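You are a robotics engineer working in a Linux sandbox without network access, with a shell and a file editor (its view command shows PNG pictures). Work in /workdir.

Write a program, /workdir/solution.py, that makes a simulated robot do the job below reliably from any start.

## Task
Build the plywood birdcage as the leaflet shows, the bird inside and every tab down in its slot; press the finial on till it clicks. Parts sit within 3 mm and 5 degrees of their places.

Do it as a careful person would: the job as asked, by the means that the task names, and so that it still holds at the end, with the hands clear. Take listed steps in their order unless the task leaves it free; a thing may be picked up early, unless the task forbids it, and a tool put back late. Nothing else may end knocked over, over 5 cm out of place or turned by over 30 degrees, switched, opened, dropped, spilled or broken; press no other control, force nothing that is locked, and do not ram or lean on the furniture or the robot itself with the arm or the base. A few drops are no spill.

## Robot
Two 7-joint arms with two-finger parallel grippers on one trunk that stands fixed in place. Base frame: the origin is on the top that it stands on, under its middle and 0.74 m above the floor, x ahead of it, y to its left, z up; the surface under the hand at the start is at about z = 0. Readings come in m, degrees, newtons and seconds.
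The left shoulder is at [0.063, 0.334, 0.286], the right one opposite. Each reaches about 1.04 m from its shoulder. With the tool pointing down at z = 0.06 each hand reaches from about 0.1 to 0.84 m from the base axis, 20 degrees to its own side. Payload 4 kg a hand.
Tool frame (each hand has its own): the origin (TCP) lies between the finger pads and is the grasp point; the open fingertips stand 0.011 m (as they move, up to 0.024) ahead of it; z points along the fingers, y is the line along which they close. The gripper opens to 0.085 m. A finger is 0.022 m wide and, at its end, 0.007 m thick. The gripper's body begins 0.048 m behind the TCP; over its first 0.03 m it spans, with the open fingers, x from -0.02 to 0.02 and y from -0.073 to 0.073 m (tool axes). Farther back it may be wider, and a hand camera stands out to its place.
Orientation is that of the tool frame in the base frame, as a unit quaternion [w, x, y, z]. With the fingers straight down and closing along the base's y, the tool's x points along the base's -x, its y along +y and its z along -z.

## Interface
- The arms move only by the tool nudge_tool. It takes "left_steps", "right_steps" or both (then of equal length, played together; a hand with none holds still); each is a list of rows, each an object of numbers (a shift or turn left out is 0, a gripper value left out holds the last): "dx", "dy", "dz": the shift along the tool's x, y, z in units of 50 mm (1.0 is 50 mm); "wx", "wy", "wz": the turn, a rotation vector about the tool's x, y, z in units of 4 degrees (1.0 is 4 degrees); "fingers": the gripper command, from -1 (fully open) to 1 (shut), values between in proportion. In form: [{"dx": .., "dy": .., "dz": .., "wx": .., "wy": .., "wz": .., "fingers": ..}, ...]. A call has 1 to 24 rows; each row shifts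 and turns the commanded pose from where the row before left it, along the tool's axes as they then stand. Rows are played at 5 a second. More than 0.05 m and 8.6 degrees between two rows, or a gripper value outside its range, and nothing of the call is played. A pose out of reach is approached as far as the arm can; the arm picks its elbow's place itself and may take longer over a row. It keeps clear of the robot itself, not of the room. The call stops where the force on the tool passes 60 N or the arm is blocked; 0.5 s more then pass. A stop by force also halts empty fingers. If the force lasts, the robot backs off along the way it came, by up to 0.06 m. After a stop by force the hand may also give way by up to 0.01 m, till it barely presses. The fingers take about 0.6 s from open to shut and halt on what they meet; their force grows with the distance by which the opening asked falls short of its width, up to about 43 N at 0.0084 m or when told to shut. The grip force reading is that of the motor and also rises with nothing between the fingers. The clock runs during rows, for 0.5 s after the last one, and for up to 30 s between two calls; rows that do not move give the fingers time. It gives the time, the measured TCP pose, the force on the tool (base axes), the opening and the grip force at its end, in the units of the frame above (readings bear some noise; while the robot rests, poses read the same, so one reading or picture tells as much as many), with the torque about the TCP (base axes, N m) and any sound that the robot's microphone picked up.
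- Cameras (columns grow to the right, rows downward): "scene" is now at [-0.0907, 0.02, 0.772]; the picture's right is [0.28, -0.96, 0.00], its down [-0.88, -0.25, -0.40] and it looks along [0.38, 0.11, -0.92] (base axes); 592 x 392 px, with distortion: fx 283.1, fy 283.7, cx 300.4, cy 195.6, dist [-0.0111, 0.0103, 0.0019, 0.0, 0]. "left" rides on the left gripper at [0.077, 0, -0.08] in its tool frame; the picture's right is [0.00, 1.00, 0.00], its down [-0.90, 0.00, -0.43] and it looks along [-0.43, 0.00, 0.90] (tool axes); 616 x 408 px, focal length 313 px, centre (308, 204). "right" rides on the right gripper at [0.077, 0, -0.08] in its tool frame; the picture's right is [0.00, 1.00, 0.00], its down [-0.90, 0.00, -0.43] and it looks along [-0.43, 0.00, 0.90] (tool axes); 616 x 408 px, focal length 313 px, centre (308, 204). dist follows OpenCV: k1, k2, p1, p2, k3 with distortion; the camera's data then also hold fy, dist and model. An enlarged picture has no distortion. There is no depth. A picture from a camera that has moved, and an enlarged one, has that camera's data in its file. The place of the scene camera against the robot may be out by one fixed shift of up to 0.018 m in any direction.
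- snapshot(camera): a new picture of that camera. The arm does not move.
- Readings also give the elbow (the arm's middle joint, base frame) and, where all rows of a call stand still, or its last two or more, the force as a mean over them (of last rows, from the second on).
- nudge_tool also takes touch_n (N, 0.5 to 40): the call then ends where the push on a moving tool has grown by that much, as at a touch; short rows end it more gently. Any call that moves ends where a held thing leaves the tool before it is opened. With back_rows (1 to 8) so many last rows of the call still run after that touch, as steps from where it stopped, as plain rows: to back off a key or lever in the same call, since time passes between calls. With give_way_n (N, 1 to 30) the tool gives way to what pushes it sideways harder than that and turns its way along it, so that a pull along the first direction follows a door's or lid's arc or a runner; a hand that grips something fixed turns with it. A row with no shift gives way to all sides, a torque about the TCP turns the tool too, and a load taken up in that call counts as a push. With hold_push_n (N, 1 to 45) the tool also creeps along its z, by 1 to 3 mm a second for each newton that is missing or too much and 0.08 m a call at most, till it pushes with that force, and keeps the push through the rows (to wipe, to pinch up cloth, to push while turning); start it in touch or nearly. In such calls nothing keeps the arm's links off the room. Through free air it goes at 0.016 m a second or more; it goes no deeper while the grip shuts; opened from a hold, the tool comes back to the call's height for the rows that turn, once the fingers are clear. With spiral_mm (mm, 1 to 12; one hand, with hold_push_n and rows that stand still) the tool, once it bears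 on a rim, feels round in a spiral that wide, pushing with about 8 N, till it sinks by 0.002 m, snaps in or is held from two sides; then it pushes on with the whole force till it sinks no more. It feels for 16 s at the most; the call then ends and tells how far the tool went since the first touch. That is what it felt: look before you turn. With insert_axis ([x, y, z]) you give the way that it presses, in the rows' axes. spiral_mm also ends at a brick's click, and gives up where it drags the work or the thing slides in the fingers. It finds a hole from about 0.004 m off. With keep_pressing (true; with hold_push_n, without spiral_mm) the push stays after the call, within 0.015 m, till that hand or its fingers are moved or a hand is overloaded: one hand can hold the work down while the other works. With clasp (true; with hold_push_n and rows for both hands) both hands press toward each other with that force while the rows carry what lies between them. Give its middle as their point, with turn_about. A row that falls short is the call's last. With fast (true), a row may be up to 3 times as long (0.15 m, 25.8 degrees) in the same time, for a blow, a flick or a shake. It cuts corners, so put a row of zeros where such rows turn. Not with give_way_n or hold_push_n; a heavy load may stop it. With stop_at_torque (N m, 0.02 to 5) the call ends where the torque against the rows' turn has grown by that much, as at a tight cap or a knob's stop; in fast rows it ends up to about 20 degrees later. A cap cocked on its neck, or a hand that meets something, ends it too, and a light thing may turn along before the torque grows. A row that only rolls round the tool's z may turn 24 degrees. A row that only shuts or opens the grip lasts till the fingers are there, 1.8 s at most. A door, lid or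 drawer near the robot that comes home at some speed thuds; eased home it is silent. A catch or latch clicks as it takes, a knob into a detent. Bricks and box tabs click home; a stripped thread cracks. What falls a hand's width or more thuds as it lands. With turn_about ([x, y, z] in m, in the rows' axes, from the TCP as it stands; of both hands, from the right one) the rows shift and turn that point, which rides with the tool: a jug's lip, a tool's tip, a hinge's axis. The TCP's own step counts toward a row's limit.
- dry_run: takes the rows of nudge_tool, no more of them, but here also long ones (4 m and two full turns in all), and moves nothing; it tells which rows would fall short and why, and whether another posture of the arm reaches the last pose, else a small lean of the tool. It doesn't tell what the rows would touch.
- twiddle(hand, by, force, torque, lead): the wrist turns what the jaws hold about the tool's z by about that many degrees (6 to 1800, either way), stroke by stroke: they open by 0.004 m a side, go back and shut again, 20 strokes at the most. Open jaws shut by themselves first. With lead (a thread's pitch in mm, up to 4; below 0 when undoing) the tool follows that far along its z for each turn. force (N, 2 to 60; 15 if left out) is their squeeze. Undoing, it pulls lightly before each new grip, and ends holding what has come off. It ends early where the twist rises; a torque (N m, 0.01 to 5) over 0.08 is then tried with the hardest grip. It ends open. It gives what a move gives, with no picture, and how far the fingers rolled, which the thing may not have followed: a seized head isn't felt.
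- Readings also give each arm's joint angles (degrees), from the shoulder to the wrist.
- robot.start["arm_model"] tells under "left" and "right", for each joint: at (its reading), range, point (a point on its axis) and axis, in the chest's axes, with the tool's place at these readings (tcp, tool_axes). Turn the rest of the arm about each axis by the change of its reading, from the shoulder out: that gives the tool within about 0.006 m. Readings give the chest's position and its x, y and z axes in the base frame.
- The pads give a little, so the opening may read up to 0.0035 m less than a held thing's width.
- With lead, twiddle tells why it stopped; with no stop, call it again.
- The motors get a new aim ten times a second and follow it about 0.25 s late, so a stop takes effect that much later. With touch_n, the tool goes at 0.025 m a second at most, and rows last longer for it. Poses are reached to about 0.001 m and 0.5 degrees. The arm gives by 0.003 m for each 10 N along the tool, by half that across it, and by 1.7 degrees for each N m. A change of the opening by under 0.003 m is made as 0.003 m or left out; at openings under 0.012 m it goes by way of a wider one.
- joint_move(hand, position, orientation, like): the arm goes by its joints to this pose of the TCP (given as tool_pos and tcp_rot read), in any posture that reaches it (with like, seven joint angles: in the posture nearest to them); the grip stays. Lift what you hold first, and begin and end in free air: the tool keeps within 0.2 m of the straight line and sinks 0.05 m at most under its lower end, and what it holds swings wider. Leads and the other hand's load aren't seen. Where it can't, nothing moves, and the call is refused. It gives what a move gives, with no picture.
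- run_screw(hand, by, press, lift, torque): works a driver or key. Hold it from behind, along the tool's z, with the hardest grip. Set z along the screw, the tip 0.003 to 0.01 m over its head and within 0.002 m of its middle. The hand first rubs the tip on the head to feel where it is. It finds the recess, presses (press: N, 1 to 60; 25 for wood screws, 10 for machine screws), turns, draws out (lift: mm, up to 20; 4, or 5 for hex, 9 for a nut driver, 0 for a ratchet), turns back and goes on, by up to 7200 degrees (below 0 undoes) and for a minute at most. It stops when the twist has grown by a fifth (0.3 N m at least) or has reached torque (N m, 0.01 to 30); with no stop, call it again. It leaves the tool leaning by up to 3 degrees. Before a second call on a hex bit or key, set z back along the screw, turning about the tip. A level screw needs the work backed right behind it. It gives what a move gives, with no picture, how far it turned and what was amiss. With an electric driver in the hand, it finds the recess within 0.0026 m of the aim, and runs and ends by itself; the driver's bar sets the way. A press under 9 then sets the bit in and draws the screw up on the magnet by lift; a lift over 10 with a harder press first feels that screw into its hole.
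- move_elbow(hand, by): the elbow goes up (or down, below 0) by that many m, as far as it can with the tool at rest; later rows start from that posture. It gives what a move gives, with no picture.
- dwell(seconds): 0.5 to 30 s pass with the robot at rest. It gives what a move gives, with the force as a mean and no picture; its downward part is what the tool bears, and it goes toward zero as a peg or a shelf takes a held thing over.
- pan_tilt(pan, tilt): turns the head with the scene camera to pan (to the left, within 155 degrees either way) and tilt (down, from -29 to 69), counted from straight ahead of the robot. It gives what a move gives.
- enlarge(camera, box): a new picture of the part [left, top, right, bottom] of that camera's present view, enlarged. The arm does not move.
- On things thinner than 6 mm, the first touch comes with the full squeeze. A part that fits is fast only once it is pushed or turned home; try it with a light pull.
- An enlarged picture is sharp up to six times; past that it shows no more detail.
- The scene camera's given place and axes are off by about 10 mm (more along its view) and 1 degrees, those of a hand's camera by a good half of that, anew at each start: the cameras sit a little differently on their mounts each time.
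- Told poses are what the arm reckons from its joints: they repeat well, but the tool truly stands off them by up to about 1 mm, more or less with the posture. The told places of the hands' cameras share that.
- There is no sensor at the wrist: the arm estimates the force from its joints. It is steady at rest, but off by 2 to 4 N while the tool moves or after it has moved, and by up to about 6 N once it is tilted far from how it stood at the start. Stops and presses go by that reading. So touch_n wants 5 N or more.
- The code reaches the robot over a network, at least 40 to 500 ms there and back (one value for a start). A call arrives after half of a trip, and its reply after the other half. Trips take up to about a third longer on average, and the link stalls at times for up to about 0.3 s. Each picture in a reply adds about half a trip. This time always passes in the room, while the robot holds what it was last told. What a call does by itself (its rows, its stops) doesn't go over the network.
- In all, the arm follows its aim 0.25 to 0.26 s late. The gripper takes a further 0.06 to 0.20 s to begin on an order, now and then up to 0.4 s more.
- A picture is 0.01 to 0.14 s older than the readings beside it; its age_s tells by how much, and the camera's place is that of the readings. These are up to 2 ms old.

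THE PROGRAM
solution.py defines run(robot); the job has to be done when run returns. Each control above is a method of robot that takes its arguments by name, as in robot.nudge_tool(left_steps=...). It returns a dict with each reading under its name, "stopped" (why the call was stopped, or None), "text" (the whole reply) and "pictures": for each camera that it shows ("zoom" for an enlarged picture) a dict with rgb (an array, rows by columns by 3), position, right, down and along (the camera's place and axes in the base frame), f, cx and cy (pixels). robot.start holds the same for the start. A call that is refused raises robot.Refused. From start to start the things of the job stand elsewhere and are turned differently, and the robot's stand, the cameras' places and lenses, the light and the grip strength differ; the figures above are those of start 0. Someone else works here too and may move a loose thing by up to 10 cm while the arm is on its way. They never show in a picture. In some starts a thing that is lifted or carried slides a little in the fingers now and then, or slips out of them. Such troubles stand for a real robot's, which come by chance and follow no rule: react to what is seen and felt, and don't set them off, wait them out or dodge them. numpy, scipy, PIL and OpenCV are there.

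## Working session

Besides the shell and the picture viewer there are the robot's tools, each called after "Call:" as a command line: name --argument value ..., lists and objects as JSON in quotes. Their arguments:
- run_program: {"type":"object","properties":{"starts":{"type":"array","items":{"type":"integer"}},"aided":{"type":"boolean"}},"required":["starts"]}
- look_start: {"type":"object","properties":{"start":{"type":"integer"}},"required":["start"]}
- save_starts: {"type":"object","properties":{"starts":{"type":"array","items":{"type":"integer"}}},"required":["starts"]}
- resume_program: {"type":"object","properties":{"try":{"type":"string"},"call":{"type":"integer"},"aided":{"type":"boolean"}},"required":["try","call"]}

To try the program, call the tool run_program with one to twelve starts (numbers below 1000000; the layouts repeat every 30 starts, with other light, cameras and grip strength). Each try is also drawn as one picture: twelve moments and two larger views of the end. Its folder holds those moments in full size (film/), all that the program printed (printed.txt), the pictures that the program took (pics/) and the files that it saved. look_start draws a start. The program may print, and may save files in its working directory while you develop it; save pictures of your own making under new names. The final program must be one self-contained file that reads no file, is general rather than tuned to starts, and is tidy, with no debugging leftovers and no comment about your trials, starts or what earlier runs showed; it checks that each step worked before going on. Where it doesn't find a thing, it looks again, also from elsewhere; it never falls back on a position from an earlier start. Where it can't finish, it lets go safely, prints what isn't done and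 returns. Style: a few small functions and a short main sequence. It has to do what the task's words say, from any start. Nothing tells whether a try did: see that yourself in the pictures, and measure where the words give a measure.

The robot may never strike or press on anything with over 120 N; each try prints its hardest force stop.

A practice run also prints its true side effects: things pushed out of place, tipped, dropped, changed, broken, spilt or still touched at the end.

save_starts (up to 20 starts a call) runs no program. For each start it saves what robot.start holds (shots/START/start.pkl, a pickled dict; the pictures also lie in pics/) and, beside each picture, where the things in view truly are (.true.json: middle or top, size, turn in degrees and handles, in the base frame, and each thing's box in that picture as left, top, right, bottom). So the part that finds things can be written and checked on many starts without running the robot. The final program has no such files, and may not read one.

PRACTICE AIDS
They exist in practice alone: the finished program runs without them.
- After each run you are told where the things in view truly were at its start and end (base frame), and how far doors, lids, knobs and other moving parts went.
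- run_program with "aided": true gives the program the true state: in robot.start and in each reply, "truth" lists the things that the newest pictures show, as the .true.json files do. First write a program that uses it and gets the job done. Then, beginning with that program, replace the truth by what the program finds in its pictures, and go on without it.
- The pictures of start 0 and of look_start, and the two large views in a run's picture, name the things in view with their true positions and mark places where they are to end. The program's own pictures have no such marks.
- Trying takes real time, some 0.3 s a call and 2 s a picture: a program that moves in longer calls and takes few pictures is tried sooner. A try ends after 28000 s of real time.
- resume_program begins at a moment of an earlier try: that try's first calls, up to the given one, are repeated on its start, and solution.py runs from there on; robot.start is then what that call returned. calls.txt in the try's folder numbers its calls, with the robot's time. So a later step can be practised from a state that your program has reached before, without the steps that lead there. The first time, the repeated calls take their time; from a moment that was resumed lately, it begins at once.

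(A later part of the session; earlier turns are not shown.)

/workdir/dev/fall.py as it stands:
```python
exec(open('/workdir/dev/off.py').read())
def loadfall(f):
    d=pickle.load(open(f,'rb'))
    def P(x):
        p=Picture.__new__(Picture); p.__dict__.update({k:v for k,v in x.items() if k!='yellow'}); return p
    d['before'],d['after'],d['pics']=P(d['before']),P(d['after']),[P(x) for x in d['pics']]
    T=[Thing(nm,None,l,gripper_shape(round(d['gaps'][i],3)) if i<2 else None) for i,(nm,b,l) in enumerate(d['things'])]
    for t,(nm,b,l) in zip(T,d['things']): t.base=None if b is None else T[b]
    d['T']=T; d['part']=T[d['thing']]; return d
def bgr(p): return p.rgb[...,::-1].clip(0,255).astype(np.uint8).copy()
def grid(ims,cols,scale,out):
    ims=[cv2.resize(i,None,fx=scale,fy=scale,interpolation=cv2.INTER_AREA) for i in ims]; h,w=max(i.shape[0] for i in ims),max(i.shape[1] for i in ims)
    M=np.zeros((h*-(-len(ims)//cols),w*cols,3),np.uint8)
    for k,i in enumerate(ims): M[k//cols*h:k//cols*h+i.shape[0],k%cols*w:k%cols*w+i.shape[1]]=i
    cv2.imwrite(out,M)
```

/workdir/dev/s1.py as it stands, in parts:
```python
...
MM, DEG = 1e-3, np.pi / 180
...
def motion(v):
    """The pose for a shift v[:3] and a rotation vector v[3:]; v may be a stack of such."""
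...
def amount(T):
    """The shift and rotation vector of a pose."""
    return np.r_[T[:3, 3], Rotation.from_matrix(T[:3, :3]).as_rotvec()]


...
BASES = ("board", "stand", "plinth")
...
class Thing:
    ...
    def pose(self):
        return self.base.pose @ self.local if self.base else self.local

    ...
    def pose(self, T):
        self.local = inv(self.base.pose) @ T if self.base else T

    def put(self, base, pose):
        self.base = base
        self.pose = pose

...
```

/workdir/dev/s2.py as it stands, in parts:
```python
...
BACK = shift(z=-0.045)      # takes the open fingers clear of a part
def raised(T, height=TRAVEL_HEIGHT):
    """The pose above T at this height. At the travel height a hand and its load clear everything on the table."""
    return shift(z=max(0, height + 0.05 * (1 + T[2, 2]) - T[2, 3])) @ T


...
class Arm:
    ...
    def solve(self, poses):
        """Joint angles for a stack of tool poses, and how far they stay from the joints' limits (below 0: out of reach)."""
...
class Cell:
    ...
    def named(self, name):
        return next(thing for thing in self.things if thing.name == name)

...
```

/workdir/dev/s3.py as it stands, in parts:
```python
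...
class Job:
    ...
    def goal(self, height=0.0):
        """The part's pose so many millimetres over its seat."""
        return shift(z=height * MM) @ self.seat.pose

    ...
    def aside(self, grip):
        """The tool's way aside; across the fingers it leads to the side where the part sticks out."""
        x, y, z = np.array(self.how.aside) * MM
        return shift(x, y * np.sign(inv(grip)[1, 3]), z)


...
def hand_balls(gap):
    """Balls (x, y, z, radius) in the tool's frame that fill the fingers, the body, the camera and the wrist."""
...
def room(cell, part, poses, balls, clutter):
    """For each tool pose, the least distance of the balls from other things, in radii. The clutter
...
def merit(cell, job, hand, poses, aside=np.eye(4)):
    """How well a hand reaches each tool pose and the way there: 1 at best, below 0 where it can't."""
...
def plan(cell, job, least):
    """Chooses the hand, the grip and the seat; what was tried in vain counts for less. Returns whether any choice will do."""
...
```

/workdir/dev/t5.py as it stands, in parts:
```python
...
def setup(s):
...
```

```bash
cd /workdir; cat dev/hook.py; cat dev/mk.sh; cat dev/off.py; cat dev/t43.py; cat dev/t44.py; cat dev/ovm.py; cat dev/lg.sh; cat dev/t31.py
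```

```text
# ================================================================ development hooks (not in the final program)
import sys as _sys, pickle as _pickle, time as _time, os as _os, copyreg as _copyreg
_LOG = open('log.txt', 'w', buffering=1) if 'OFFLINE' not in globals() else _sys.stdout
_TR = open('trace.txt', 'w', buffering=1) if 'OFFLINE' not in globals() else _sys.stdout
_S = dict(calls=0, pic=0, cell=None, clock=0, truth=None, depth=0, ov={})
def _log(*a): print('%3d %5.0f' % (_S['calls'], _S['clock']), '  ' * _S['depth'], *a, file=_LOG)
def _v(v): return '[' + ' '.join('%.2f' % x for x in v) + ']'
def _a(T): return _v(amount(T) / spread(1, 1, 1, 1, 1, 1))
def _p(T): return _v(np.r_[T[:3, 3] * 1000, Rotation.from_matrix(T[:3, :3]).as_euler('xyz', degrees=True)])
def _overlay(pic, things, wanted):
    im = np.clip(pic.rgb[..., ::-1], 0, 255).astype(np.uint8).copy() if pic.n not in _S['ov'] else _S['ov'][pic.n]
    pts, along, step = visible_edges(pic, things, wanted)
    if len(pts):
        at, across = edge_pixels(pic, apply(inv(pic.pose), pts), along @ pic.pose[:3, :3])
        for u, o in zip(at, find_edges(pic.showing(wanted[0]), at, across, step, 2.5)):
            cv2.circle(im, (int(u[0]*16), int(u[1]*16)), 10, (0,255,0) if abs(o) < 1.2 else (0,0,255), -1, cv2.LINE_AA, 4)
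    _S['ov'] = {pic.n: im}
    cv2.imwrite('ov%03d.jpg' % pic.n, im)
class _Over(Exception): pass
_call = Cell.call
def _call2(self, control, **kw):
    if _S['clock'] > _S.get('limit', 1450): raise _Over
    _S['calls'] += 1; _S['cell'] = self
    r = _call(self, control, **kw)
    _S['clock'] = r.get('clock', _S['clock']); _S['truth'] = r.get('truth', _S['truth'])
    if control != 'enlarge':
        side = kw.get('hand') or ('left' if 'left_steps' in kw else 'right'); h = self.hands[side == 'right']
        print(_S['calls'], '%.1f' % _S['clock'], control[:5], side[0], len(kw.get(side + '_steps', [])), _p(h.pose), np.degrees(h.angles).round().astype(int).tolist(), 'elb', r.get(side + '_elbow'), 'F', r.get(side + '_contact_force'), 'gap', h.gap, str(r.get('stopped') or '')[:60], file=_TR)
    extra = [l for l in r['text'].split('\n') if not l.startswith(('left', 'right', 'clock', 'chest', 'head pan', 'hardest', 'stops so'))] if control != 'enlarge' else []
    if [l for l in extra if 'changed by as much' not in l]: _log('!', control, ' | '.join(l[:130] for l in extra if 'changed by as much' not in l), [r.get(h + '_contact_force') for h in ('left', 'right') if h + '_steps' in kw], [k for k in r if k.startswith('sound')])
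    return r
Cell.call = _call2
_picture = Cell.picture
def _picture2(self, *a):
    pic = _picture(self, *a); pic.n = _S['calls']; cv2.imwrite('ov%03d.jpg' % pic.n, pic.rgb[..., ::-1].astype(np.uint8)); return pic
Cell.picture = _picture2
def _dump(pic, things, thing, name):
    if getattr(pic, 'dumped', 0) < 4:
        pic.dumped = getattr(pic, 'dumped', 0) + 1; cv2.imwrite('raw%03d.png' % pic.n, pic.rgb[..., ::-1].astype(np.uint8)) if pic.dumped == 1 else 0
        _pickle.dump(dict(pic={k: v for k, v in pic.__dict__.items() if k != 'rgb'}, thing=things.index(thing), gaps=[h.gap for h in _S['cell'].hands],
                          things=[(t.name, things.index(t.base) if t.base else None, t.local) for t in things]), open('st%03d_%d.pkl' % (pic.n, pic.dumped), 'wb'))
_scan, _fit = scan, fit
def scan(pic, things, thing, span, tolerance, frame=None, wanted=None):
    _dump(pic, things, thing, 'scan'); b = thing.pose; r = _scan(pic, things, thing, span, tolerance, frame, wanted)
    _S['last'] = pic, things, wanted or [t for t in things if t.rides_on(thing)]
    if not _S.get('quiet'): _log('scan', thing.name, '%.2f' % r, _a(inv(b) @ thing.pose))
    return r
def fit(pic, things, thing, slack, reach=2 * MM, frame=None, wanted=None):
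    _dump(pic, things, thing, 'fit'); b = thing.pose; r = _fit(pic, things, thing, slack, reach, frame, wanted)
    if not _S.get('quiet'):
        _log('fit ', thing.name, '%.2f' % r, _a(inv(b) @ thing.pose), '->', _p(thing.pose)); _overlay(pic, things, wanted or [t for t in things if t.rides_on(thing)])
    return r
_best_of = best_of
def best_of(thing, guesses, judge, least=0.0):
    q = _S.get('quiet'); _S['quiet'] = 1; L = []; b = thing.pose; _S['last'] = None
    r = _best_of(thing, guesses, lambda: (L.append(judge()), L[-1])[1], least); _S['quiet'] = q
    _log('best', thing.name, _v(sorted(L)[::-1][:4]), 'moved %.1f' % (1000 * norm((b - thing.pose)[:3, 3])), _p(thing.pose))
    if _S['last']: _overlay(*_S['last'])
    return r
_NAMES = {'door': 'cage door', 'side': 'cage side', 'bird': 'yellow bird', 'finial': 'yellow finial', 'plinth': 'cage plinth'}
def _truth(part):
    L = [t for t in _S['truth'] or [] if t['name'] == _NAMES.get(part.name, part.name)]
    if not L: return ''
    c = apply(part.pose, (part.shape.low + part.shape.high) / 2); t = min(L, key=lambda t: norm(t['centre'] - c))
    return 'TRUE %s-est %s yaw %s tilt %s' % (part.name, _v((t['centre'] - c) * 1000), t.get('yaw'), t.get('tilt'))
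def _wrap(name, after=None):
    if name not in globals(): return
    f = globals()[name]
    def g(*a, **k):
        _log(name, *[x.name if isinstance(x, Thing) else x.part.name if isinstance(x, Job) else x.side if isinstance(x, Hand) else x for x in a if isinstance(x, (Thing, Job, Hand, int, float, tuple))])
        _S['depth'] += 1; c = _S['calls']
        try: r = f(*a, **k)
        except Trouble as e: _log('TROUBLE', e); raise
        finally: _S['depth'] -= 1
        if after: _log('  =', after(r, *a), 'calls', _S['calls'] - c)
        return r
    globals()[name] = g
def _wrap1(name, after):
    f = globals()[name]
    def g(*a, **k):
        c = _S['calls']; r = f(*a, **k); _log(name, after(r, *a), k or '', 'calls', _S['calls'] - c); return r
    globals()[name] = g
_J = lambda h: np.degrees(h.angles).round().astype(int).tolist()
_wrap('calibrate', lambda r, cell, hand, pl: _a(hand.mount) + _p(pl.pose) + _truth(pl))
_kind = lambda job: 'job' if job.how is HANDLING[job.part.name] else 'raise' if job.how is RAISING[job.part.name] else 'lay%d' % LAYING[job.part.name].index(job.how)
_wrap1('plan', lambda r, cell, job, *a: '%s %s %s k%s seat %s on %s' % (_kind(job), job.part.name, job.hand.side, job.tried[-1][2], _p(job.seat.pose), job.base and job.base.name) if r else _kind(job) + ' NONE')
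_changes = changes
def changes(cell, job):
    r = list(islice(_changes(cell, job), 6)); _log('changes', [p[:2].round(3).tolist() for p in r], _truth(job.part)); return iter(r)
_wrap('grasp', lambda r, job: 'gap %s inhand %s J %s %s' % (job.hand.gap, _a(job.part.local @ job.grip), _J(job.hand), _truth(job.part)))
_wrap1('settle', lambda r, job, height, off: str(off) + _a(inv(job.goal(height)) @ job.part.pose))
_wrap1('lower', lambda r, job, height, force: '%s %s %s %s' % (force, _a(inv(job.goal()) @ job.part.pose), job.hand.cell.reply[job.hand.side + '_contact_force'], _truth(job.part)))
for _n in ('measure_plate', 'measure_finial', 'measure_raised'): _wrap1(_n, lambda r, cell, job: 'inhand %s J %s %s' % (_a(job.part.local @ job.grip), _J(job.hand), _truth(job.part)))
_wrap1('carry', lambda r, cell, job, goal: 'at ' + _p(job.hand.pose))
_wrap1('let_go', lambda r, job, seat: _truth(job.part))
_wrap1('sits_right', lambda r, cell, job: str(r) + _truth(job.part))
for _n in ('pick', 'insert', 'spot_finial', 'regroup', 'regrip', 'set_down', 'search', 'search_finial', 'ready_finial', 'press', 'withdraw'): _wrap(_n)

def _save(cell, jobs, k):
    T = cell.things; ix = lambda t: T.index(t) if t else None
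    _pickle.dump(dict(calls=_S['calls'], k=k, things=[(t.name, ix(t.base), t.local) for t in T],
                      start=_S['start'], corr=[h.mount for h in cell.hands], scene=cell.correction, clutter=cell.clutter,
                      working=cell.hands.index(cell.working)), open('job%d.pkl' % k, 'wb'))
    _log('SAVED job', k, 'at call', _S['calls'])
def _load(robot, path):
    d = _pickle.load(open(path, 'rb')); now = robot.start
    class R: start = d['start']
    cell = Cell(R); cell.robot = robot; _S.update(calls=d['calls'], start=d['start'], cell=cell)
    cell.reply = now if 'left_tool_pos' in now else robot.dwell(seconds=0.5)
    for h, c in zip(cell.hands, d['corr']): h.mount = c; h.update()
    jobs = unpack(cell)
    for t, (name, b, local) in list(zip(cell.things, d['things']))[2:]: t.base, t.local = None if b is None else cell.things[b], local
    cell.correction, cell.clutter, cell.working = d['scene'], d['clutter'], cell.hands[d['working']]
    return cell, jobs, d['k']
#!/bin/bash
# usage: mk.sh [resume pickle] [last]
cd /workdir; cat dev/s1.py dev/s2.py dev/s3.py dev/hook.py dev/main.py > solution.py
if [ -n "$1" ] && [ "$1" != "-" ]; then echo "RESUME = '/workdir/$1'" >> solution.py; else echo "RESUME = None" >> solution.py; fi
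echo "LAST = ${2:-9}" >> solution.py; python3 -m py_compile solution.py
import sys,pickle,time,json,glob
for f in('s1','s2','s3','ov'): exec(open(f'/workdir/dev/{f}.py').read())
def A(T): return (amount(T)/spread(1,1,1,1,1,1)).round(2).tolist()
sys.path.insert(0,'/workdir/dev'); from mont import mont
def load(R,n,k=1):
    R=glob.glob(f'/workdir/runs/{R:03d}_*')[0] if isinstance(R,int) else f'/workdir/runs/{R}'
    d=pickle.load(open(f'{R}/st{n:03d}_{k}.pkl','rb'))
    pic=Picture.__new__(Picture); pic.__dict__.update({k:v for k,v in d['pic'].items() if k!='yellow'}); pic.rgb=cv2.imread(f'{R}/raw{n:03d}.png')[...,::-1].astype(np.float32).copy()
    T=[Thing(nm,None,l,gripper_shape(round(d['gaps'][i],3)) if i<2 else None) for i,(nm,b,l) in enumerate(d['things'])]
    for t,(nm,b,l) in zip(T,d['things']): t.base=None if b is None else T[b]
    return pic,T,T[d['thing']]
# offline: changes / locate_fallen / locate_in_berth
exec(open('/workdir/dev/t31.py').read())
exec(open('/workdir/dev/off.py').read().split("def A(T)")[1].join(["def A(T)",""]))
RUN='040_start5'
cell,jobs=loadjob(f'runs/{RUN}/job0.pkl')
pic,T,th=load(RUN,184,1)
for t,u in zip(cell.things[2:],T[2:]): t.base=None if u.base is None else cell.things[T.index(u.base)]; t.local=u.local
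def ov(n):
    p=Picture.__new__(Picture); p.__dict__.update(pic.__dict__); p.__dict__.pop('yellow',None); p.rgb=cv2.imread(f'runs/{RUN}/ov{n:03d}.jpg')[...,::-1].astype(np.float32).copy(); return p
job=jobs[0]; job.before=ov(61); cell.overview=lambda r: ov(185)
t0=time.time(); print([p.round(3) for p in islice(changes(cell,job),5)],job.part.middle,time.time()-t0)
pic,T,th=load(RUN,187,1); cell.working.tool.pose=T[0].pose
for c in [np.array((.25,.16,.015))]:
  for angles in ((0,18),):
    job.part.pose=shift(*c-job.part.middle)@job.part.pose; t0=time.time()
    print(c,angles,locate_fallen(cell,pic,job.part,0.03,angles),job.part.middle.round(3),round(time.time()-t0,1))
print(A(job.part.pose)); 
for t in cell.things[2:]: print(t.name, t.base and t.base.name, t.middle.round(3))
m=next_move(cell,job); print(m.how is job.how, m.how is RAISING['bird'], m.hand.side, m.tried[-1][2], A(m.seat.pose))
exec(open('/workdir/dev/t31.py').read())
exec(open('/workdir/dev/off.py').read().split("def A(T)")[1].join(["def A(T)",""]))
def into(cell,T):
    for t,u in zip(cell.things[2:],T[2:]): t.base=None if u.base is None else cell.things[T.index(u.base)]; t.local=u.local
def E(T): return np.r_[T[:3,3]*1000,Rotation.from_matrix(T[:3,:3]).as_euler('xyz',degrees=True)].round(1).tolist()
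for RUN,full,n,k in (('043_start5',197,207,0),('043_start5',289,299,0),('043_start16',153,165,1)):
    cell,jobs=loadjob(f'runs/{RUN}/job{k}.pkl')
    pic,T,th=load(RUN,full,1); into(cell,T)
    pic,T,th=load(RUN,n,1); cell.working.tool.pose=T[0].pose; cell.working.tool.shape=T[0].shape; part=jobs[k].part; part.put(None,th.pose)
    r=locate_fallen(cell,pic,part,6*MM); a=E(part.pose),part.middle.round(4); t0=time.time(); bed_down(cell,pic,part); print(RUN,n,r,*a,'->',E(part.pose),part.middle.round(4),time.time()-t0)
import sys,cv2,glob
exec(open('/workdir/dev/fall.py').read().split('\n',1)[1])
import numpy as np
R=sys.argv[1]; ims=[]
for n in sys.argv[2:]:
    im=cv2.imread(f'/workdir/runs/{R}/ov{int(n):03d}.jpg')
    if im is None: print('no',n); continue
    cv2.putText(im,n,(8,25),0,.8,(255,0,0),2); ims.append(im)
grid(ims,3 if len(ims)>4 else 2,0.85 if len(ims)>4 else 1,'/tmp/m.png')
#!/bin/bash
# lg.sh RUNDIR FROM TO [pattern to drop]
awk -v a=$2 -v b=$3 '$1>=a && $1<=b' $1/log.txt | grep -vE "${4:-scan (plinth|stand|board)|settle (left|right)|check_grip|SAVED|changed \[}" | sed -e 's/  */ /g; s/\([[ ]\)-\?0\.00\b/\10/g' | cut -c1-210
import sys; sys.argv=['x']; __name__='t'
exec(open('/workdir/dev/t5.py').read())
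def loadjob(path):
    d=pickle.load(open(path,'rb')); r=R(); r.start=d['start']; cell=Cell(r); jobs=unpack(cell)
    for t,(name,b,local) in list(zip(cell.things,d['things']))[2:]: t.base,t.local=None if b is None else cell.things[b],local
    cell.clutter=d['clutter']; return cell,jobs
```

```bash
cd /workdir; grep -n "" runs/044_start317/log.txt | sed -n '1,400p' | cut -c1-190 | tail -n 110
```

```text
197:234   655    best side [0.00] moved 0.0 [389.77 93.68 113.78 -157.49 -28.55 -3.19]
198:236   658    best side [0.71 0.68 0.56 0.56] moved 54.6 [311.10 71.34 34.75 -89.42 -67.44 -16.62]
199:238   689    best side [0.00] moved 0.0 [311.10 71.34 34.75 -89.42 -67.44 -16.62]
200:240   692    best side [0.87 0.86 0.86 0.85] moved 127.8 [381.01 103.33 88.60 -138.39 61.76 46.01]
201:242   724    best side [0.00] moved 0.0 [381.01 103.33 88.60 -138.39 61.76 46.01]
202:244   727    best side [0.74 0.62 0.62 0.58] moved 241.6 [314.86 142.28 9.92 -20.99 0.13 -80.28]
203:246   759    best side [0.54] moved 2.1 [315.04 140.23 9.48 -19.63 -0.22 -80.61]
204:246   759  plan job side left k2 seat [327.77 33.76 18.73 0.00 -0.06 -6.18] on plinth  calls 0
205:246   759  pick side
206:250   774    best side [0.00] moved 0.0 [315.04 140.23 9.48 -19.63 -0.22 -80.61]
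207:250   774    TROUBLE the side is not where it was
208:250   774  regroup
209:254   782    scan board 0.62 [0.00 0.00 0.00 0.00 0.00 -0.00]
210:254   782    best board [0.65 0.65] moved 2.9 [375.78 -185.95 0.34 0.01 -0.01 -80.92]
211:254   782    scan stand 0.84 [5.00 5.00 0.00 0.00 0.00 0.00]
212:254   782    best stand [0.84 0.84] moved 5.8 [347.69 172.44 0.13 0.00 -0.00 -83.32]
213:254   782    scan plinth 0.65 [-0.00 0.00 0.00 0.00 0.00 0.00]
214:254   782    best plinth [0.82 0.82] moved 1.3 [324.26 -8.80 -0.07 0.00 -0.01 -97.14]
215:254   782  search side
216:255   782    changes [[0.35, 0.09], [0.38, 0.05], [0.4, 0.1], [0.32, 0.05], [0.35, 0.14], [0.3, 0.1]] TRUE side-est [10.06 -61.69 1.96] yaw -96.0 tilt 78
217:257   792    best side [0.00 0.00 0.00 0.00] moved 0.0 [336.11 87.55 -24.56 -19.63 -0.22 -80.61]
218:259   804    best side [0.00 0.00 0.00 0.00] moved 0.0 [366.11 47.55 -24.56 -19.63 -0.22 -80.61]
219:261   816    best side [0.00 0.00 0.00 0.00] moved 0.0 [386.11 97.55 -24.56 -19.63 -0.22 -80.61]
220:263   828    best side [0.00 0.00 0.00 0.00] moved 0.0 [315.04 140.23 9.48 -19.63 -0.22 -80.61]
221:265   840    best side [0.00 0.00 0.00 0.00] moved 0.0 [313.83 31.31 21.17 -19.63 -0.22 -80.61]
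222:267   852    best side [0.00 0.00 0.00 0.00] moved 0.0 [335.99 103.87 21.19 -19.63 -0.22 -80.61]
223:269   865    best side [0.00 0.00 0.00 0.00] moved 0.0 [358.15 176.43 21.21 -19.63 -0.22 -80.61]
224:271   878    best side [0.84 0.84 0.82 0.82] moved 129.0 [380.71 102.21 95.56 -162.51 -3.51 6.84]
225:273   910    best side [0.00] moved 0.0 [380.71 102.21 95.56 -162.51 -3.51 6.84]
226:275   912    best side [0.44 0.40 0.36 0.35] moved 0.0 [379.07 37.18 54.98 -162.51 -3.51 6.84]
227:277   945    best side [0.95 0.91 0.87 0.85] moved 56.6 [429.01 113.07 95.41 -164.80 -0.22 8.05]
228:279   977    best side [0.00] moved 0.0 [429.01 113.07 95.41 -164.80 -0.22 8.05]
229:281   979    best side [0.79 0.76 0.73 0.72] moved 51.0 [353.00 98.43 120.80 -164.47 -5.55 74.02]
230:283  1011    best side [0.42] moved 4.5 [356.63 101.05 121.41 -163.92 1.61 75.09]
231:283  1011  plan job NONE  calls 0
232:283  1011  plan raise NONE  calls 0
233:283  1011  plan lay0 NONE  calls 0
234:283  1011  plan lay1 NONE  calls 0
235:283  1011  plan job NONE  calls 0
236:283  1011  plan raise NONE  calls 0
237:283  1011  plan lay0 NONE  calls 0
238:283  1011  plan lay1 NONE  calls 0
239:283  1011  regroup
240:287  1032    scan board 0.62 [0.00 0.00 0.00 0.00 0.00 -0.00]
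241:287  1032    best board [0.66 0.66] moved 2.9 [375.79 -185.95 0.33 0.01 -0.01 -80.94]
242:287  1032    scan stand 0.79 [5.00 5.00 0.00 0.00 0.00 0.00]
243:287  1032    best stand [0.84 0.84] moved 5.8 [347.68 172.42 0.11 0.00 -0.00 -83.27]
244:287  1032    scan plinth 0.65 [-0.00 0.00 0.00 0.00 0.00 0.00]
245:287  1032    best plinth [0.83 0.83] moved 1.3 [324.24 -8.81 -0.07 0.00 -0.01 -97.17]
246:287  1032  search side
247:288  1032    changes [[0.36, 0.09], [0.33, 0.05], [0.39, 0.05], [0.31, 0.1], [0.39, 0.13], [0.34, 0.14]] TRUE side-est [-6.10 -21.95 -30.07] yaw -96.0 tilt 78
248:290  1041    best side [0.00 0.00 0.00 0.00] moved 0.0 [371.53 88.10 55.34 -163.92 1.61 75.09]
249:292  1053    best side [0.00 0.00 0.00 0.00] moved 0.0 [341.53 48.10 55.34 -163.92 1.61 75.09]
250:294  1065    best side [0.00 0.00 0.00 0.00] moved 0.0 [401.53 48.10 55.34 -163.92 1.61 75.09]
251:296  1076    best side [0.00 0.00 0.00 0.00] moved 0.0 [356.63 101.05 121.41 -163.92 1.61 75.09]
252:299  1088    best side [0.00 0.00 0.00 0.00] moved 0.0 [339.26 31.87 101.07 -163.92 1.61 75.09]
253:301  1098    best side [0.00 0.00 0.00 0.00] moved 0.0 [361.42 104.43 101.09 -163.92 1.61 75.09]
254:303  1109    best side [0.00 0.00 0.00 0.00] moved 0.0 [383.58 176.99 101.11 -163.92 1.61 75.09]
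255:305  1120    best side [0.81 0.80 0.80 0.79] moved 74.0 [436.52 114.78 78.47 -121.76 68.43 64.27]
256:307  1152    best side [0.00] moved 0.0 [436.52 114.78 78.47 -121.76 68.43 64.27]
257:309  1154    best side [0.87 0.59 0.52 0.52] moved 75.5 [347.23 121.80 42.97 -4.54 -78.10 83.64]
258:311  1186    best side [0.85] moved 0.5 [347.00 121.61 42.62 -3.82 -77.95 82.80]
259:311  1186  plan job NONE  calls 0
260:311  1186  plan raise NONE  calls 0
261:311  1186  plan lay0 NONE  calls 0
262:311  1186  plan lay1 NONE  calls 0
263:311  1186  plan job NONE  calls 0
264:311  1186  plan raise NONE  calls 0
265:311  1186  plan lay0 NONE  calls 0
266:311  1186  plan lay1 NONE  calls 0
267:311  1186  regroup
268:316  1205    scan board 0.62 [0.00 0.00 0.00 0.00 0.00 -0.00]
269:316  1205    best board [0.66 0.66] moved 2.8 [375.79 -185.90 0.34 0.01 -0.01 -80.94]
270:316  1205    scan stand 0.79 [5.00 5.00 0.00 0.00 0.00 0.00]
271:316  1205    best stand [0.85 0.85] moved 5.8 [347.66 172.37 0.15 0.00 -0.00 -83.29]
272:316  1205    scan plinth 0.63 [-0.00 0.00 0.00 0.00 0.00 0.00]
273:316  1205    best plinth [0.84 0.84] moved 1.2 [324.23 -8.75 -0.07 0.00 -0.01 -97.15]
274:316  1205  search side
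275:317  1205    changes [[0.35, 0.08], [0.38, 0.12], [0.4, 0.07], [0.35, 0.03], [0.32, 0.12], [0.3, 0.07]] TRUE side-est [-0.09 -0.30 -0.36] yaw -96.0 tilt 78
276:320  1216    best side [0.00 0.00 0.00 0.00] moved 0.0 [357.91 120.31 6.25 -3.82 -77.95 82.80]
277:322  1227    best side [0.00 0.00 0.00 0.00] moved 0.0 [387.91 160.31 6.25 -3.82 -77.95 82.80]
278:324  1239    best side [0.00 0.00 0.00 0.00] moved 0.0 [407.91 110.31 6.25 -3.82 -77.95 82.80]
279:326  1251    best side [0.00 0.00 0.00 0.00] moved 0.0 [347.00 121.61 42.62 -3.82 -77.95 82.80]
280:328  1263    best side [0.00 0.00 0.00 0.00] moved 0.0 [335.63 74.08 51.98 -3.82 -77.95 82.80]
281:330  1274    best side [0.00 0.00 0.00 0.00] moved 0.0 [357.80 146.64 52.00 -3.82 -77.95 82.80]
282:332  1286    best side [0.00 0.00 0.00 0.00] moved 0.0 [379.96 219.20 52.03 -3.82 -77.95 82.80]
283:334  1298    best side [0.85 0.83 0.82 0.78] moved 111.7 [380.34 93.24 112.27 -156.86 -32.49 -4.96]
284:336  1331    best side [0.00] moved 0.0 [380.34 93.24 112.27 -156.86 -32.49 -4.96]
285:338  1333    best side [0.71 0.68 0.61 0.60] moved 97.8 [452.09 128.37 60.04 -99.98 76.82 87.78]
286:340  1365    best side [0.00] moved 0.0 [452.09 128.37 60.04 -99.98 76.82 87.78]
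287:342  1368    best side [0.40 0.38 0.37 0.36] moved 0.0 [441.61 75.48 16.66 -99.98 76.82 87.78]
288:344  1400    best side [0.86 0.85 0.82 0.81] moved 49.4 [346.66 121.19 43.09 4.01 77.99 -96.89]
289:346  1432    best side [0.85] moved 0.9 [347.50 121.19 43.23 4.51 77.90 -96.39]
290:346  1432  plan job NONE  calls 0
291:346  1432  plan raise NONE  calls 0
292:346  1432  plan lay0 NONE  calls 0
293:346  1432  plan lay1 NONE  calls 0
294:346  1432  plan job NONE  calls 0
295:346  1432  plan raise NONE  calls 0
296:346  1432  plan lay0 NONE  calls 0
297:346  1432  plan lay1 NONE  calls 0
298:346  1432  regroup
299:351  1450    scan board 0.62 [0.00 0.00 0.00 0.00 0.00 -0.00]
300:351  1450    best board [0.65 0.65] moved 2.8 [375.79 -185.90 0.34 0.01 -0.01 -80.93]
301:351  1450    scan stand 0.77 [5.00 5.00 0.00 0.00 0.00 0.00]
302:351  1450    best stand [0.85 0.84] moved 5.8 [347.66 172.39 0.14 0.00 -0.00 -83.28]
303:351  1450    scan plinth 0.63 [-0.00 0.00 0.00 0.00 0.00 0.00]
304:351  1450    best plinth [0.84 0.84] moved 1.2 [324.25 -8.75 -0.07 0.00 -0.01 -97.16]
305:351  1450  search side
306:352  1450    changes [[0.35, 0.08], [0.38, 0.12], [0.4, 0.07], [0.35, 0.03], [0.32, 0.12], [0.3, 0.07]] TRUE side-est [-0.66 0.12 -1.01] yaw -96.0 tilt 78
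```

```bash
cd /workdir; sed -n 140,197p runs/044_start317/log.txt | cut -c1-200; python3 dev/ovm.py 044_start317 309 311 317 344 346 320
```

```text
164   409  best plinth [0.96] moved 0.6 [323.18 -9.07 0.32 -0.01 0.00 -95.96]
164   409  scan door 0.90 [0.00 0.00 0.50 -0.00 0.00 0.00]
164   409  fit  door 0.98 [-0.12 -0.05 -0.13 0.05 0.05 -0.38] -> [281.38 -4.58 18.69 0.04 0.05 -96.35]
164   409  sits_right TrueTRUE door-est [0.58 0.71 -0.32] yaw -96.0 tilt 0  calls 2
164   409  SAVED job 2 at call 164
168   423  plan job side left k6 seat [318.82 -50.84 18.31 0.00 0.01 -5.96] on plinth  calls 0
168   423  pick side
172   435    scan stand 0.67 [0.00 0.00 0.00 0.00 0.00 0.00]
172   435    best stand [0.75 0.75] moved 1.1 [340.11 174.27 0.88 -0.02 -0.01 -81.83]
174   438    best stand [0.83] moved 0.4 [340.34 174.56 1.14 -0.03 0.01 -82.01]
174   438    best side [0.95] moved 1.5 [312.12 170.43 19.11 0.90 -0.05 -82.12]
175   440    grasp side
178   445      = gap 0.0041 inhand [-1.03 -0.00 -0.09 0.00 0.13 -0.00] J [39, 28, -11, 113, 21, 61, -162] TRUE side-est [-0.48 0.15 -0.61] yaw -82.0 tilt 1 calls 3
178   445  insert side
182   461    carry at [322.30 -50.50 264.20 -179.75 -24.02 173.85]  calls 4
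183   461    scan plinth 0.88 [0.00 -0.00 0.00 0.00 0.00 0.00]
183   461    best plinth [0.86 0.86] moved 1.0 [323.99 -8.47 0.06 -0.01 -0.00 -95.81]
185   472    lower 7 [5.94 -5.89 14.25 0.25 0.06 -0.22] [-0.9, 2.0, 1.1] TRUE side-est [-0.09 -0.10 -1.31] yaw -6.0 tilt 0  calls 1
187   473    best plinth [0.98] moved 0.9 [323.22 -8.44 0.44 0.00 0.00 -95.97]
187   473    fit  side 0.74 [0.00 -0.25 0.00 -0.16 -0.00 0.03] -> [319.72 -49.50 42.96 -0.04 0.06 -5.50]
187   473    measure_plate inhand [-1.34 -0.01 0.59 0.16 0.13 0.03] J [36, 45, -18, 80, -4, 74, 137] TRUE side-est [0.23 0.47 0.04] yaw -6.0 tilt 0 {'afresh': False} calls 4
190   476    settle (0, 0)[0.32 0.42 0.22 -0.03 0.06 -0.00]  calls 2
191   479    lower 7 [-0.29 -0.45 0.12 -0.03 0.06 -0.00] [-1.3, 0.3, 1.6] TRUE side-est [0.43 0.62 -0.56] yaw -6.0 tilt 0  calls 1
193   482    let_go TRUE side-est [0.14 0.22 -0.44] yaw -6.0 tilt 0  calls 2
195   484  best plinth [0.87] moved 0.5 [323.27 -8.00 0.73 0.06 0.00 -96.18]
195   484  scan side 0.90 [0.00 0.00 0.00 0.00 0.00 -0.00]
195   484  fit  side 0.97 [-0.02 -0.29 0.76 0.05 -0.10 0.30] -> [318.68 -50.04 19.48 0.05 -0.16 -5.88]
195   484  sits_right TrueTRUE side-est [0.32 -0.25 -0.73] yaw -6.0 tilt 0  calls 2
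195   484  SAVED job 3 at call 195
199   499  plan job side left k6 seat [327.77 33.76 18.73 0.00 -0.06 -6.18] on plinth  calls 0
199   499  pick side
202   510    scan stand 0.71 [5.00 -0.00 0.00 0.00 0.00 -2.22]
202   510    best stand [0.80 0.79] moved 2.2 [342.03 173.30 0.52 -0.01 -0.00 -81.87]
204   513    best stand [0.86] moved 1.4 [342.32 174.69 0.78 -0.02 0.00 -81.96]
204   513    best side [0.99] moved 1.2 [373.26 179.08 18.73 0.78 0.03 -82.11]
205   514    grasp side
208   520      = gap 0.0041 inhand [-0.74 -0.00 -0.96 0.00 0.10 -0.00] J [26, 33, -21, 105, 28, 66, -161] TRUE side-est [0.18 -0.02 -0.72] yaw -82.0 tilt 1 calls 3
208   520  insert side
209   523    ! nudge_tool heard: thud | stopped in row 9 (left hand): the held thing left the tool; the commanded pose is now the measured one [[-1.0, 0.6, -0.7]] []
209   523    TROUBLE a part slipped out of the left hand
209   523  regroup
214   531    scan board 0.62 [0.00 0.00 0.00 0.00 0.00 -0.00]
214   531    best board [0.66 0.66] moved 2.9 [375.79 -185.98 0.33 0.01 -0.01 -80.94]
214   531    scan stand 0.73 [5.00 5.00 0.00 0.00 0.00 0.00]
214   531    best stand [0.84 0.84] moved 5.8 [347.66 172.33 0.14 0.00 -0.00 -83.27]
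214   531    scan plinth 0.65 [-0.00 0.00 0.00 0.00 0.00 0.00]
214   531    best plinth [0.83 0.83] moved 1.3 [324.25 -8.81 -0.07 0.00 -0.01 -97.18]
214   531  search side
215   531    changes [[0.36, 0.08], [0.36, 0.13], [0.31, 0.08], [0.41, 0.09], [0.35, 0.03], [0.4, 0.04]] TRUE side-est [74.13 25.46 -160.95] yaw -82.0 tilt 0
218   542    best side [0.00 0.00 0.00 0.00] moved 0.0 [349.96 79.75 -25.78 -12.95 -4.92 -109.02]
220   554    best side [0.00 0.00 0.00 0.00] moved 0.0 [349.96 129.75 -25.78 -12.95 -4.92 -109.02]
222   566    best side [0.00 0.00 0.00 0.00] moved 0.0 [299.96 79.75 -25.78 -12.95 -4.92 -109.02]
224   577    best side [0.00 0.00 0.00 0.00] moved 0.0 [348.83 161.28 180.17 -12.95 -4.92 -109.02]
226   589    best side [0.00 0.00 0.00 0.00] moved 0.0 [317.68 33.51 19.95 -12.95 -4.92 -109.02]
228   600    best side [0.00 0.00 0.00 0.00] moved 0.0 [339.84 106.07 19.97 -12.95 -4.92 -109.02]
230   611    best side [0.00 0.00 0.00 0.00] moved 0.0 [362.01 178.63 19.99 -12.95 -4.92 -109.02]
232   623    best side [0.85 0.85 0.82 0.78] moved 145.8 [389.77 93.68 113.78 -157.49 -28.55 -3.19]
234   655    best side [0.00] moved 0.0 [389.77 93.68 113.78 -157.49 -28.55 -3.19]
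```

View /tmp/m.png

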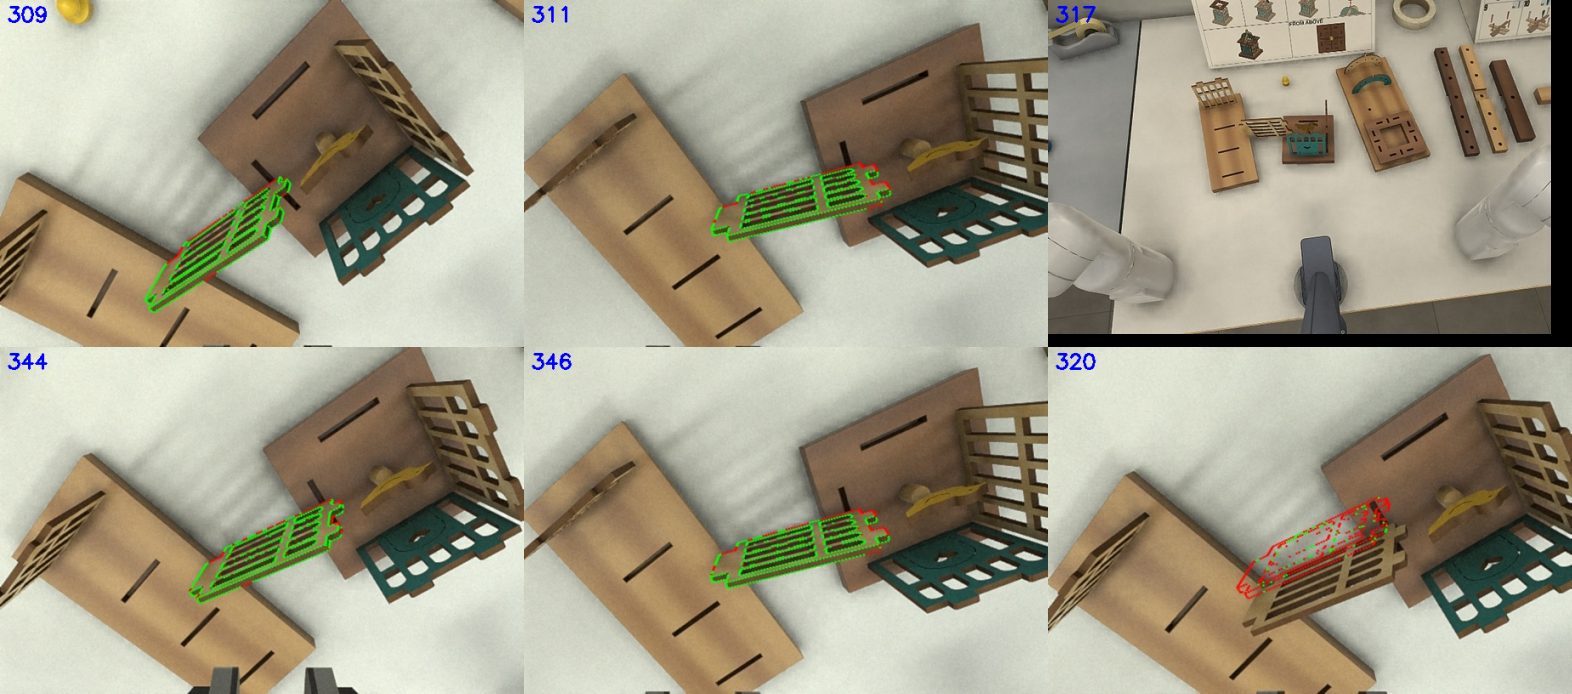

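```bash
cd /workdir; cat dev/t5.py dev/t41.py; grep -n "plan job\|TROUBLE\|best stand" runs/044_start303/log.txt | head -30 | cut -c1-170
```

```text
# planner on the true layouts
import sys,pickle,time,json,glob; sys.path.insert(0,'dev')
for f in('s1','s2','s3','ov'): exec(open(f'dev/{f}.py').read())
class R: pass
def setup(s):
    r=R(); r.start=pickle.load(open(f'shots/{s}/start.pkl','rb')); cell=Cell(r)
    L=json.load(open(f'shots/{s}/pics/000_scene.true.json'))['things']
    T={t['name'].split()[-1]:t for t in L}
    T['leaflet']=[t for t in L if t['name']=='birdcage leaflet'][0]
    jobs=unpack(cell)
    for n in BASES: t=T[n]; y=t['yaw']; cell.named(n).pose=shift(*t['centre'][:2])@turn(z=(y+45)%90-135 if n=='plinth' else y)
    ax=np.arange(0,1.3,.003),np.arange(-.9,.9,.003); x,y=np.meshgrid(*ax,indexing="ij"); L=shift(*T['leaflet']['centre'][:2])@turn(z=T['leaflet']['yaw']+90)
    eye=cell.lens.pose[:3,3]; P=apply(L,np.array([(-.096,-.21,0),(-.096,.21,0),(.034,.21,.265),(.034,-.21,.265)])); P=eye[:2]+(P[:,:2]-eye[:2])*eye[2]/(eye[2]-P[:,2:])
    m=np.zeros(x.shape,np.uint8); cv2.fillPoly(m,[np.round((P-(0,-.9))/.003).astype(np.int32)[:,::-1].copy()],1)
    cell.clutter=RegularGridInterpolator(ax,(distance_transform_edt(m)-distance_transform_edt(1-m))*.003,bounds_error=False,fill_value=-1)
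    return cell,jobs,T
def tag(cell,job):
    try: m=next_move(cell,job)
    except Trouble: return 'X'
    return (m.hand.side[0] if m.how is RAISING[job.part.name] else 'D' if m is job else '+')
if __name__=='__main__':
  for s in range(int(sys.argv[1]),int(sys.argv[2])):
    cell,jobs,T=setup(s); o=[]; t0=time.time()
    for job in jobs[:8]:
        if plan(cell,job):
            h,g=job.hand,job.grip; cell.working=h
            o.append('%s%d(%.1f,%.1f)'%(h.side[0],job.tried[0][2],merit(cell,job,h,[job.part.pose@g])[0],merit(cell,job,h,[job.goal()@g],job.aside(g))[0]))
        else: o.append('NONE'); job.seat=job.seats[0]
        job.part.put(job.base,job.goal())
    job=jobs[8]; p=np.array(T['finial']['centre']); f=''
    for yaw in range(0,360,45):
        job.part.pose=shift(*p[:2],ground(cell,p))@turn(z=yaw)@LYING; job.tried.clear(); f+=tag(cell,job)
    print(s,*o,f,round(time.time()-t0,1),flush=True)
# planner on true layouts: ratings of the 8 jobs, and the finial before / after building
import sys,os; A=sys.argv[1:]; __name__='t'
exec(open('/workdir/dev/t5.py').read())
def step(cell,job):
    for spare in (1,0):
        for m,least in moves(cell,job):
            if plan(cell,m,spare*least):
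                r=min(merit(cell,m,m.hand,[m.part.pose@m.grip])[0],merit(cell,m,m.hand,[m.goal()@m.grip],m.aside(m.grip))[0])
                return m,r
    return None,0
def fin(cell,job,t):
    p=np.array(t['centre']); f=[]
    for yaw in range(0,360,90):
        job.part.pose=shift(*p[:2],ground(cell,p))@turn(z=yaw)@shift(-.003)@LYING; job.tried.clear()
        m,r=step(cell,job)
        f.append('X ' if m is None else ('R' if m.how is RAISING['finial'] else 'abc'[LAYING['finial'].index(m.how)])+'%d'%min(9,r*10))
    return ' '.join(f)
for s in map(int,A):
    cell,jobs,T=setup(s); o=[]; t0=time.time()
    pre=replace(jobs[8],places=[jobs[8].part.at(cell.named('plinth'),shift(z=0.162))])
    a=fin(cell,pre,T['finial']) if os.environ.get('FIN','1')=='1' else ''
    for job in jobs[:8]:
        m,r=step(cell,job)
        if m: cell.working=m.hand; o.append('%s%d:%.1f'%(m.hand.side[0],job.tried[0][2],r))
        else: o.append('NONE'); job.seat=job.seats[0]
        job.part.put(job.base,job.goal())
    print(s,*o,'|',a,'|',fin(cell,jobs[8],T['finial']) if a else '',round(time.time()-t0),flush=True)
2:  4    16  best stand [0.39 0.33 0.08 0.05] moved 1237.0 [215.30 230.93 0.00 0.00 0.00 -107.64]
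68: 63   136    plan job NONE  calls 0
82: 91   243    plan job NONE  calls 0
93:112   304    plan job finial right k0 seat [267.75 13.32 162.00 0.00 0.00 125.26] on plinth  calls 0
95:115   313  plan job bird left k3 seat [267.75 13.32 18.00 0.00 0.00 -114.74] on plinth  calls 0
105:129   339    TROUBLE a part slipped out of the left hand
110:136   353    best stand [0.55 0.55] moved 2.6 [245.66 233.21 -0.33 -0.01 0.00 -107.79]
119:142   371  plan job bird right k4 seat [267.84 13.22 17.89 -0.01 0.00 -114.87] on plinth  calls 0
126:151   394    TROUBLE the bird is not in its place
131:158   410    best stand [0.56 0.55] moved 2.5 [245.57 232.98 -0.35 -0.01 0.00 -107.94]
138:163   445  plan job NONE  calls 0
152:191   556  plan job NONE  calls 0
191:237   640    TROUBLE a part slipped out of the right hand
196:243   653    best stand [0.56 0.56] moved 2.7 [245.76 233.04 -0.33 -0.01 0.00 -107.91]
205:249   669  plan job bird left k2 seat [267.49 13.57 17.70 -0.00 -0.01 -114.72] on plinth  calls 0
212:257   688    TROUBLE the bird is not in its place
217:263   700    best stand [0.56 0.55] moved 2.8 [245.85 233.28 -0.33 -0.01 0.00 -107.78]
224:270   739  plan job NONE  calls 0
239:296   840  plan job NONE  calls 0
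263:328   926  plan job NONE  calls 0
264:328   926  plan job door right k7 seat [231.35 31.11 18.13 -0.01 0.02 65.15] on plinth  calls 0
267:334   943    best stand [0.93 0.93] moved 7.4 [242.87 239.99 -0.08 -0.02 -0.02 -108.55]
268:334   943    TROUBLE the door has been moved
273:341   962    best stand [0.56 0.54] moved 7.5 [245.62 233.05 -0.35 -0.01 -0.00 -108.02]
276:341   962  plan job NONE  calls 0
277:341   962  plan job door right k7 seat [231.35 31.11 18.13 -0.01 0.02 65.15] on plinth  calls 0
280:347   983    best stand [0.92 0.92] moved 7.4 [242.82 239.86 -0.31 -0.03 -0.01 -108.66]
281:347   983    TROUBLE the door has been moved
286:354  1002    best stand [0.56 0.55] moved 7.3 [245.62 233.09 -0.35 -0.01 0.00 -107.92]
289:354  1002  plan job NONE  calls 0
```

```bash
cd /workdir; cat > dev/t46.py <<'EOF'
import sys,os; A=sys.argv[1:]; __name__='t'
exec(open('/workdir/dev/t5.py').read())
np.set_printoptions(precision=2,suppress=True,linewidth=200)
s,j=map(int,A[:2])
cell,jobs,T=setup(s)
print({n:cell.named(n).middle for n in BASES})
for job in jobs[:j]:
    plan(cell,job,0); job.part.put(job.base,job.goal())
job=jobs[j]; print(job.part.middle, job.seats[0].middle)
def parts(hand,P):
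    balls=hand_balls(job.opening)
    r=min((room(cell,job.part,np.array([P])@motion(b*amount(BACK)),balls,False)[0]-.79)/.36 for b in (0,1,.15,.4))
    ang,m=hand.arm.solve([P,raised(P@BACK)])
    return '%5.2f %5.2f %5.2f'%(r,m[0]/18/DEG,m[1]/18/DEG)+' %-32s'%str(np.degrees(ang[0]).round().astype(int).tolist()).replace(' ','')
for hand in cell.hands:
    for k,g in enumerate(job.how.grips):
        t=merit(cell,job,hand,[job.part.pose@g])[0]; p=merit(cell,job,hand,[x.pose@g for x in job.seats],job.aside(g))
        if min(t,p.max())>-0.7: print(hand.side[0],'%2d'%k,'take %5.2f'%t,parts(hand,job.part.pose@g),'| put',p, parts(hand,job.seats[p.argmax()].pose@g))
EOF
python3 dev/t46.py 3 1
```

```text
{'board': array([ 0.23, -0.2 ,  0.01]), 'stand': array([0.24, 0.24, 0.01]), 'plinth': array([0.27, 0.01, 0.01])}
[0.16 0.27 0.06] [0.23 0.03 0.06]
l  7 take -0.44 -0.44 -0.26  0.92 [73,16,0,150,24,37,14]           | put [1.   0.39]  4.77  1.21  1.76 [74,34,0,107,18,58,28]          
l  8 take -0.48 -0.48 -0.10  1.03 [76,16,0,147,21,39,-165]         | put [1.   0.43]  4.77  1.27  1.62 [76,36,0,104,17,61,-152]        
l  9 take -0.10  1.42 -0.10  1.03 [76,16,0,147,21,39,15]           | put [1.   0.43]  4.77  1.27  1.68 [76,36,0,104,17,61,28]          
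l 18 take -0.28 -0.30  0.09  0.85 [81,26,0,143,23,45,-173]         | put [1.   0.46]  4.19  1.00  1.14 [79,42,0,99,21,71,-157]         
l 19 take -0.30 -0.30  0.09  1.13 [81,26,0,143,23,45,7]            | put [1.   0.46]  4.19  1.55  1.14 [79,42,0,99,21,71,23]           
r  7 take -0.44 -0.44  0.16  0.66 [83,39,0,98,14,21,156]           | put [-23.18   1.  ]  5.50  1.63  1.00 [65,44,0,87,0,74,0]             
r  8 take -0.48 -0.48  0.11  0.76 [84,37,0,102,16,19,-27]          | put [-23.18  -0.26]  7.57 -0.26 -0.26 [65,46,0,82,0,76,-180]          
r  9 take  0.11  1.42  0.11  0.71 [84,37,0,102,16,19,153]          | put [-23.18   0.87]  4.17  1.71  0.87 [65,46,0,82,0,76,0]             
r 18 take -0.28 -0.30 -0.18  0.26 [85,37,0,111,111,9,-123]         | put [-20.27  -0.26]  6.76 -0.26 -0.26 [65,53,0,74,0,89,-180]          
r 19 take -0.30 -0.30 -0.18  0.26 [85,37,0,111,111,9,57]           | put [-20.24   0.07]  2.81  1.53  0.07 [65,53,0,74,0,89,0]             
```

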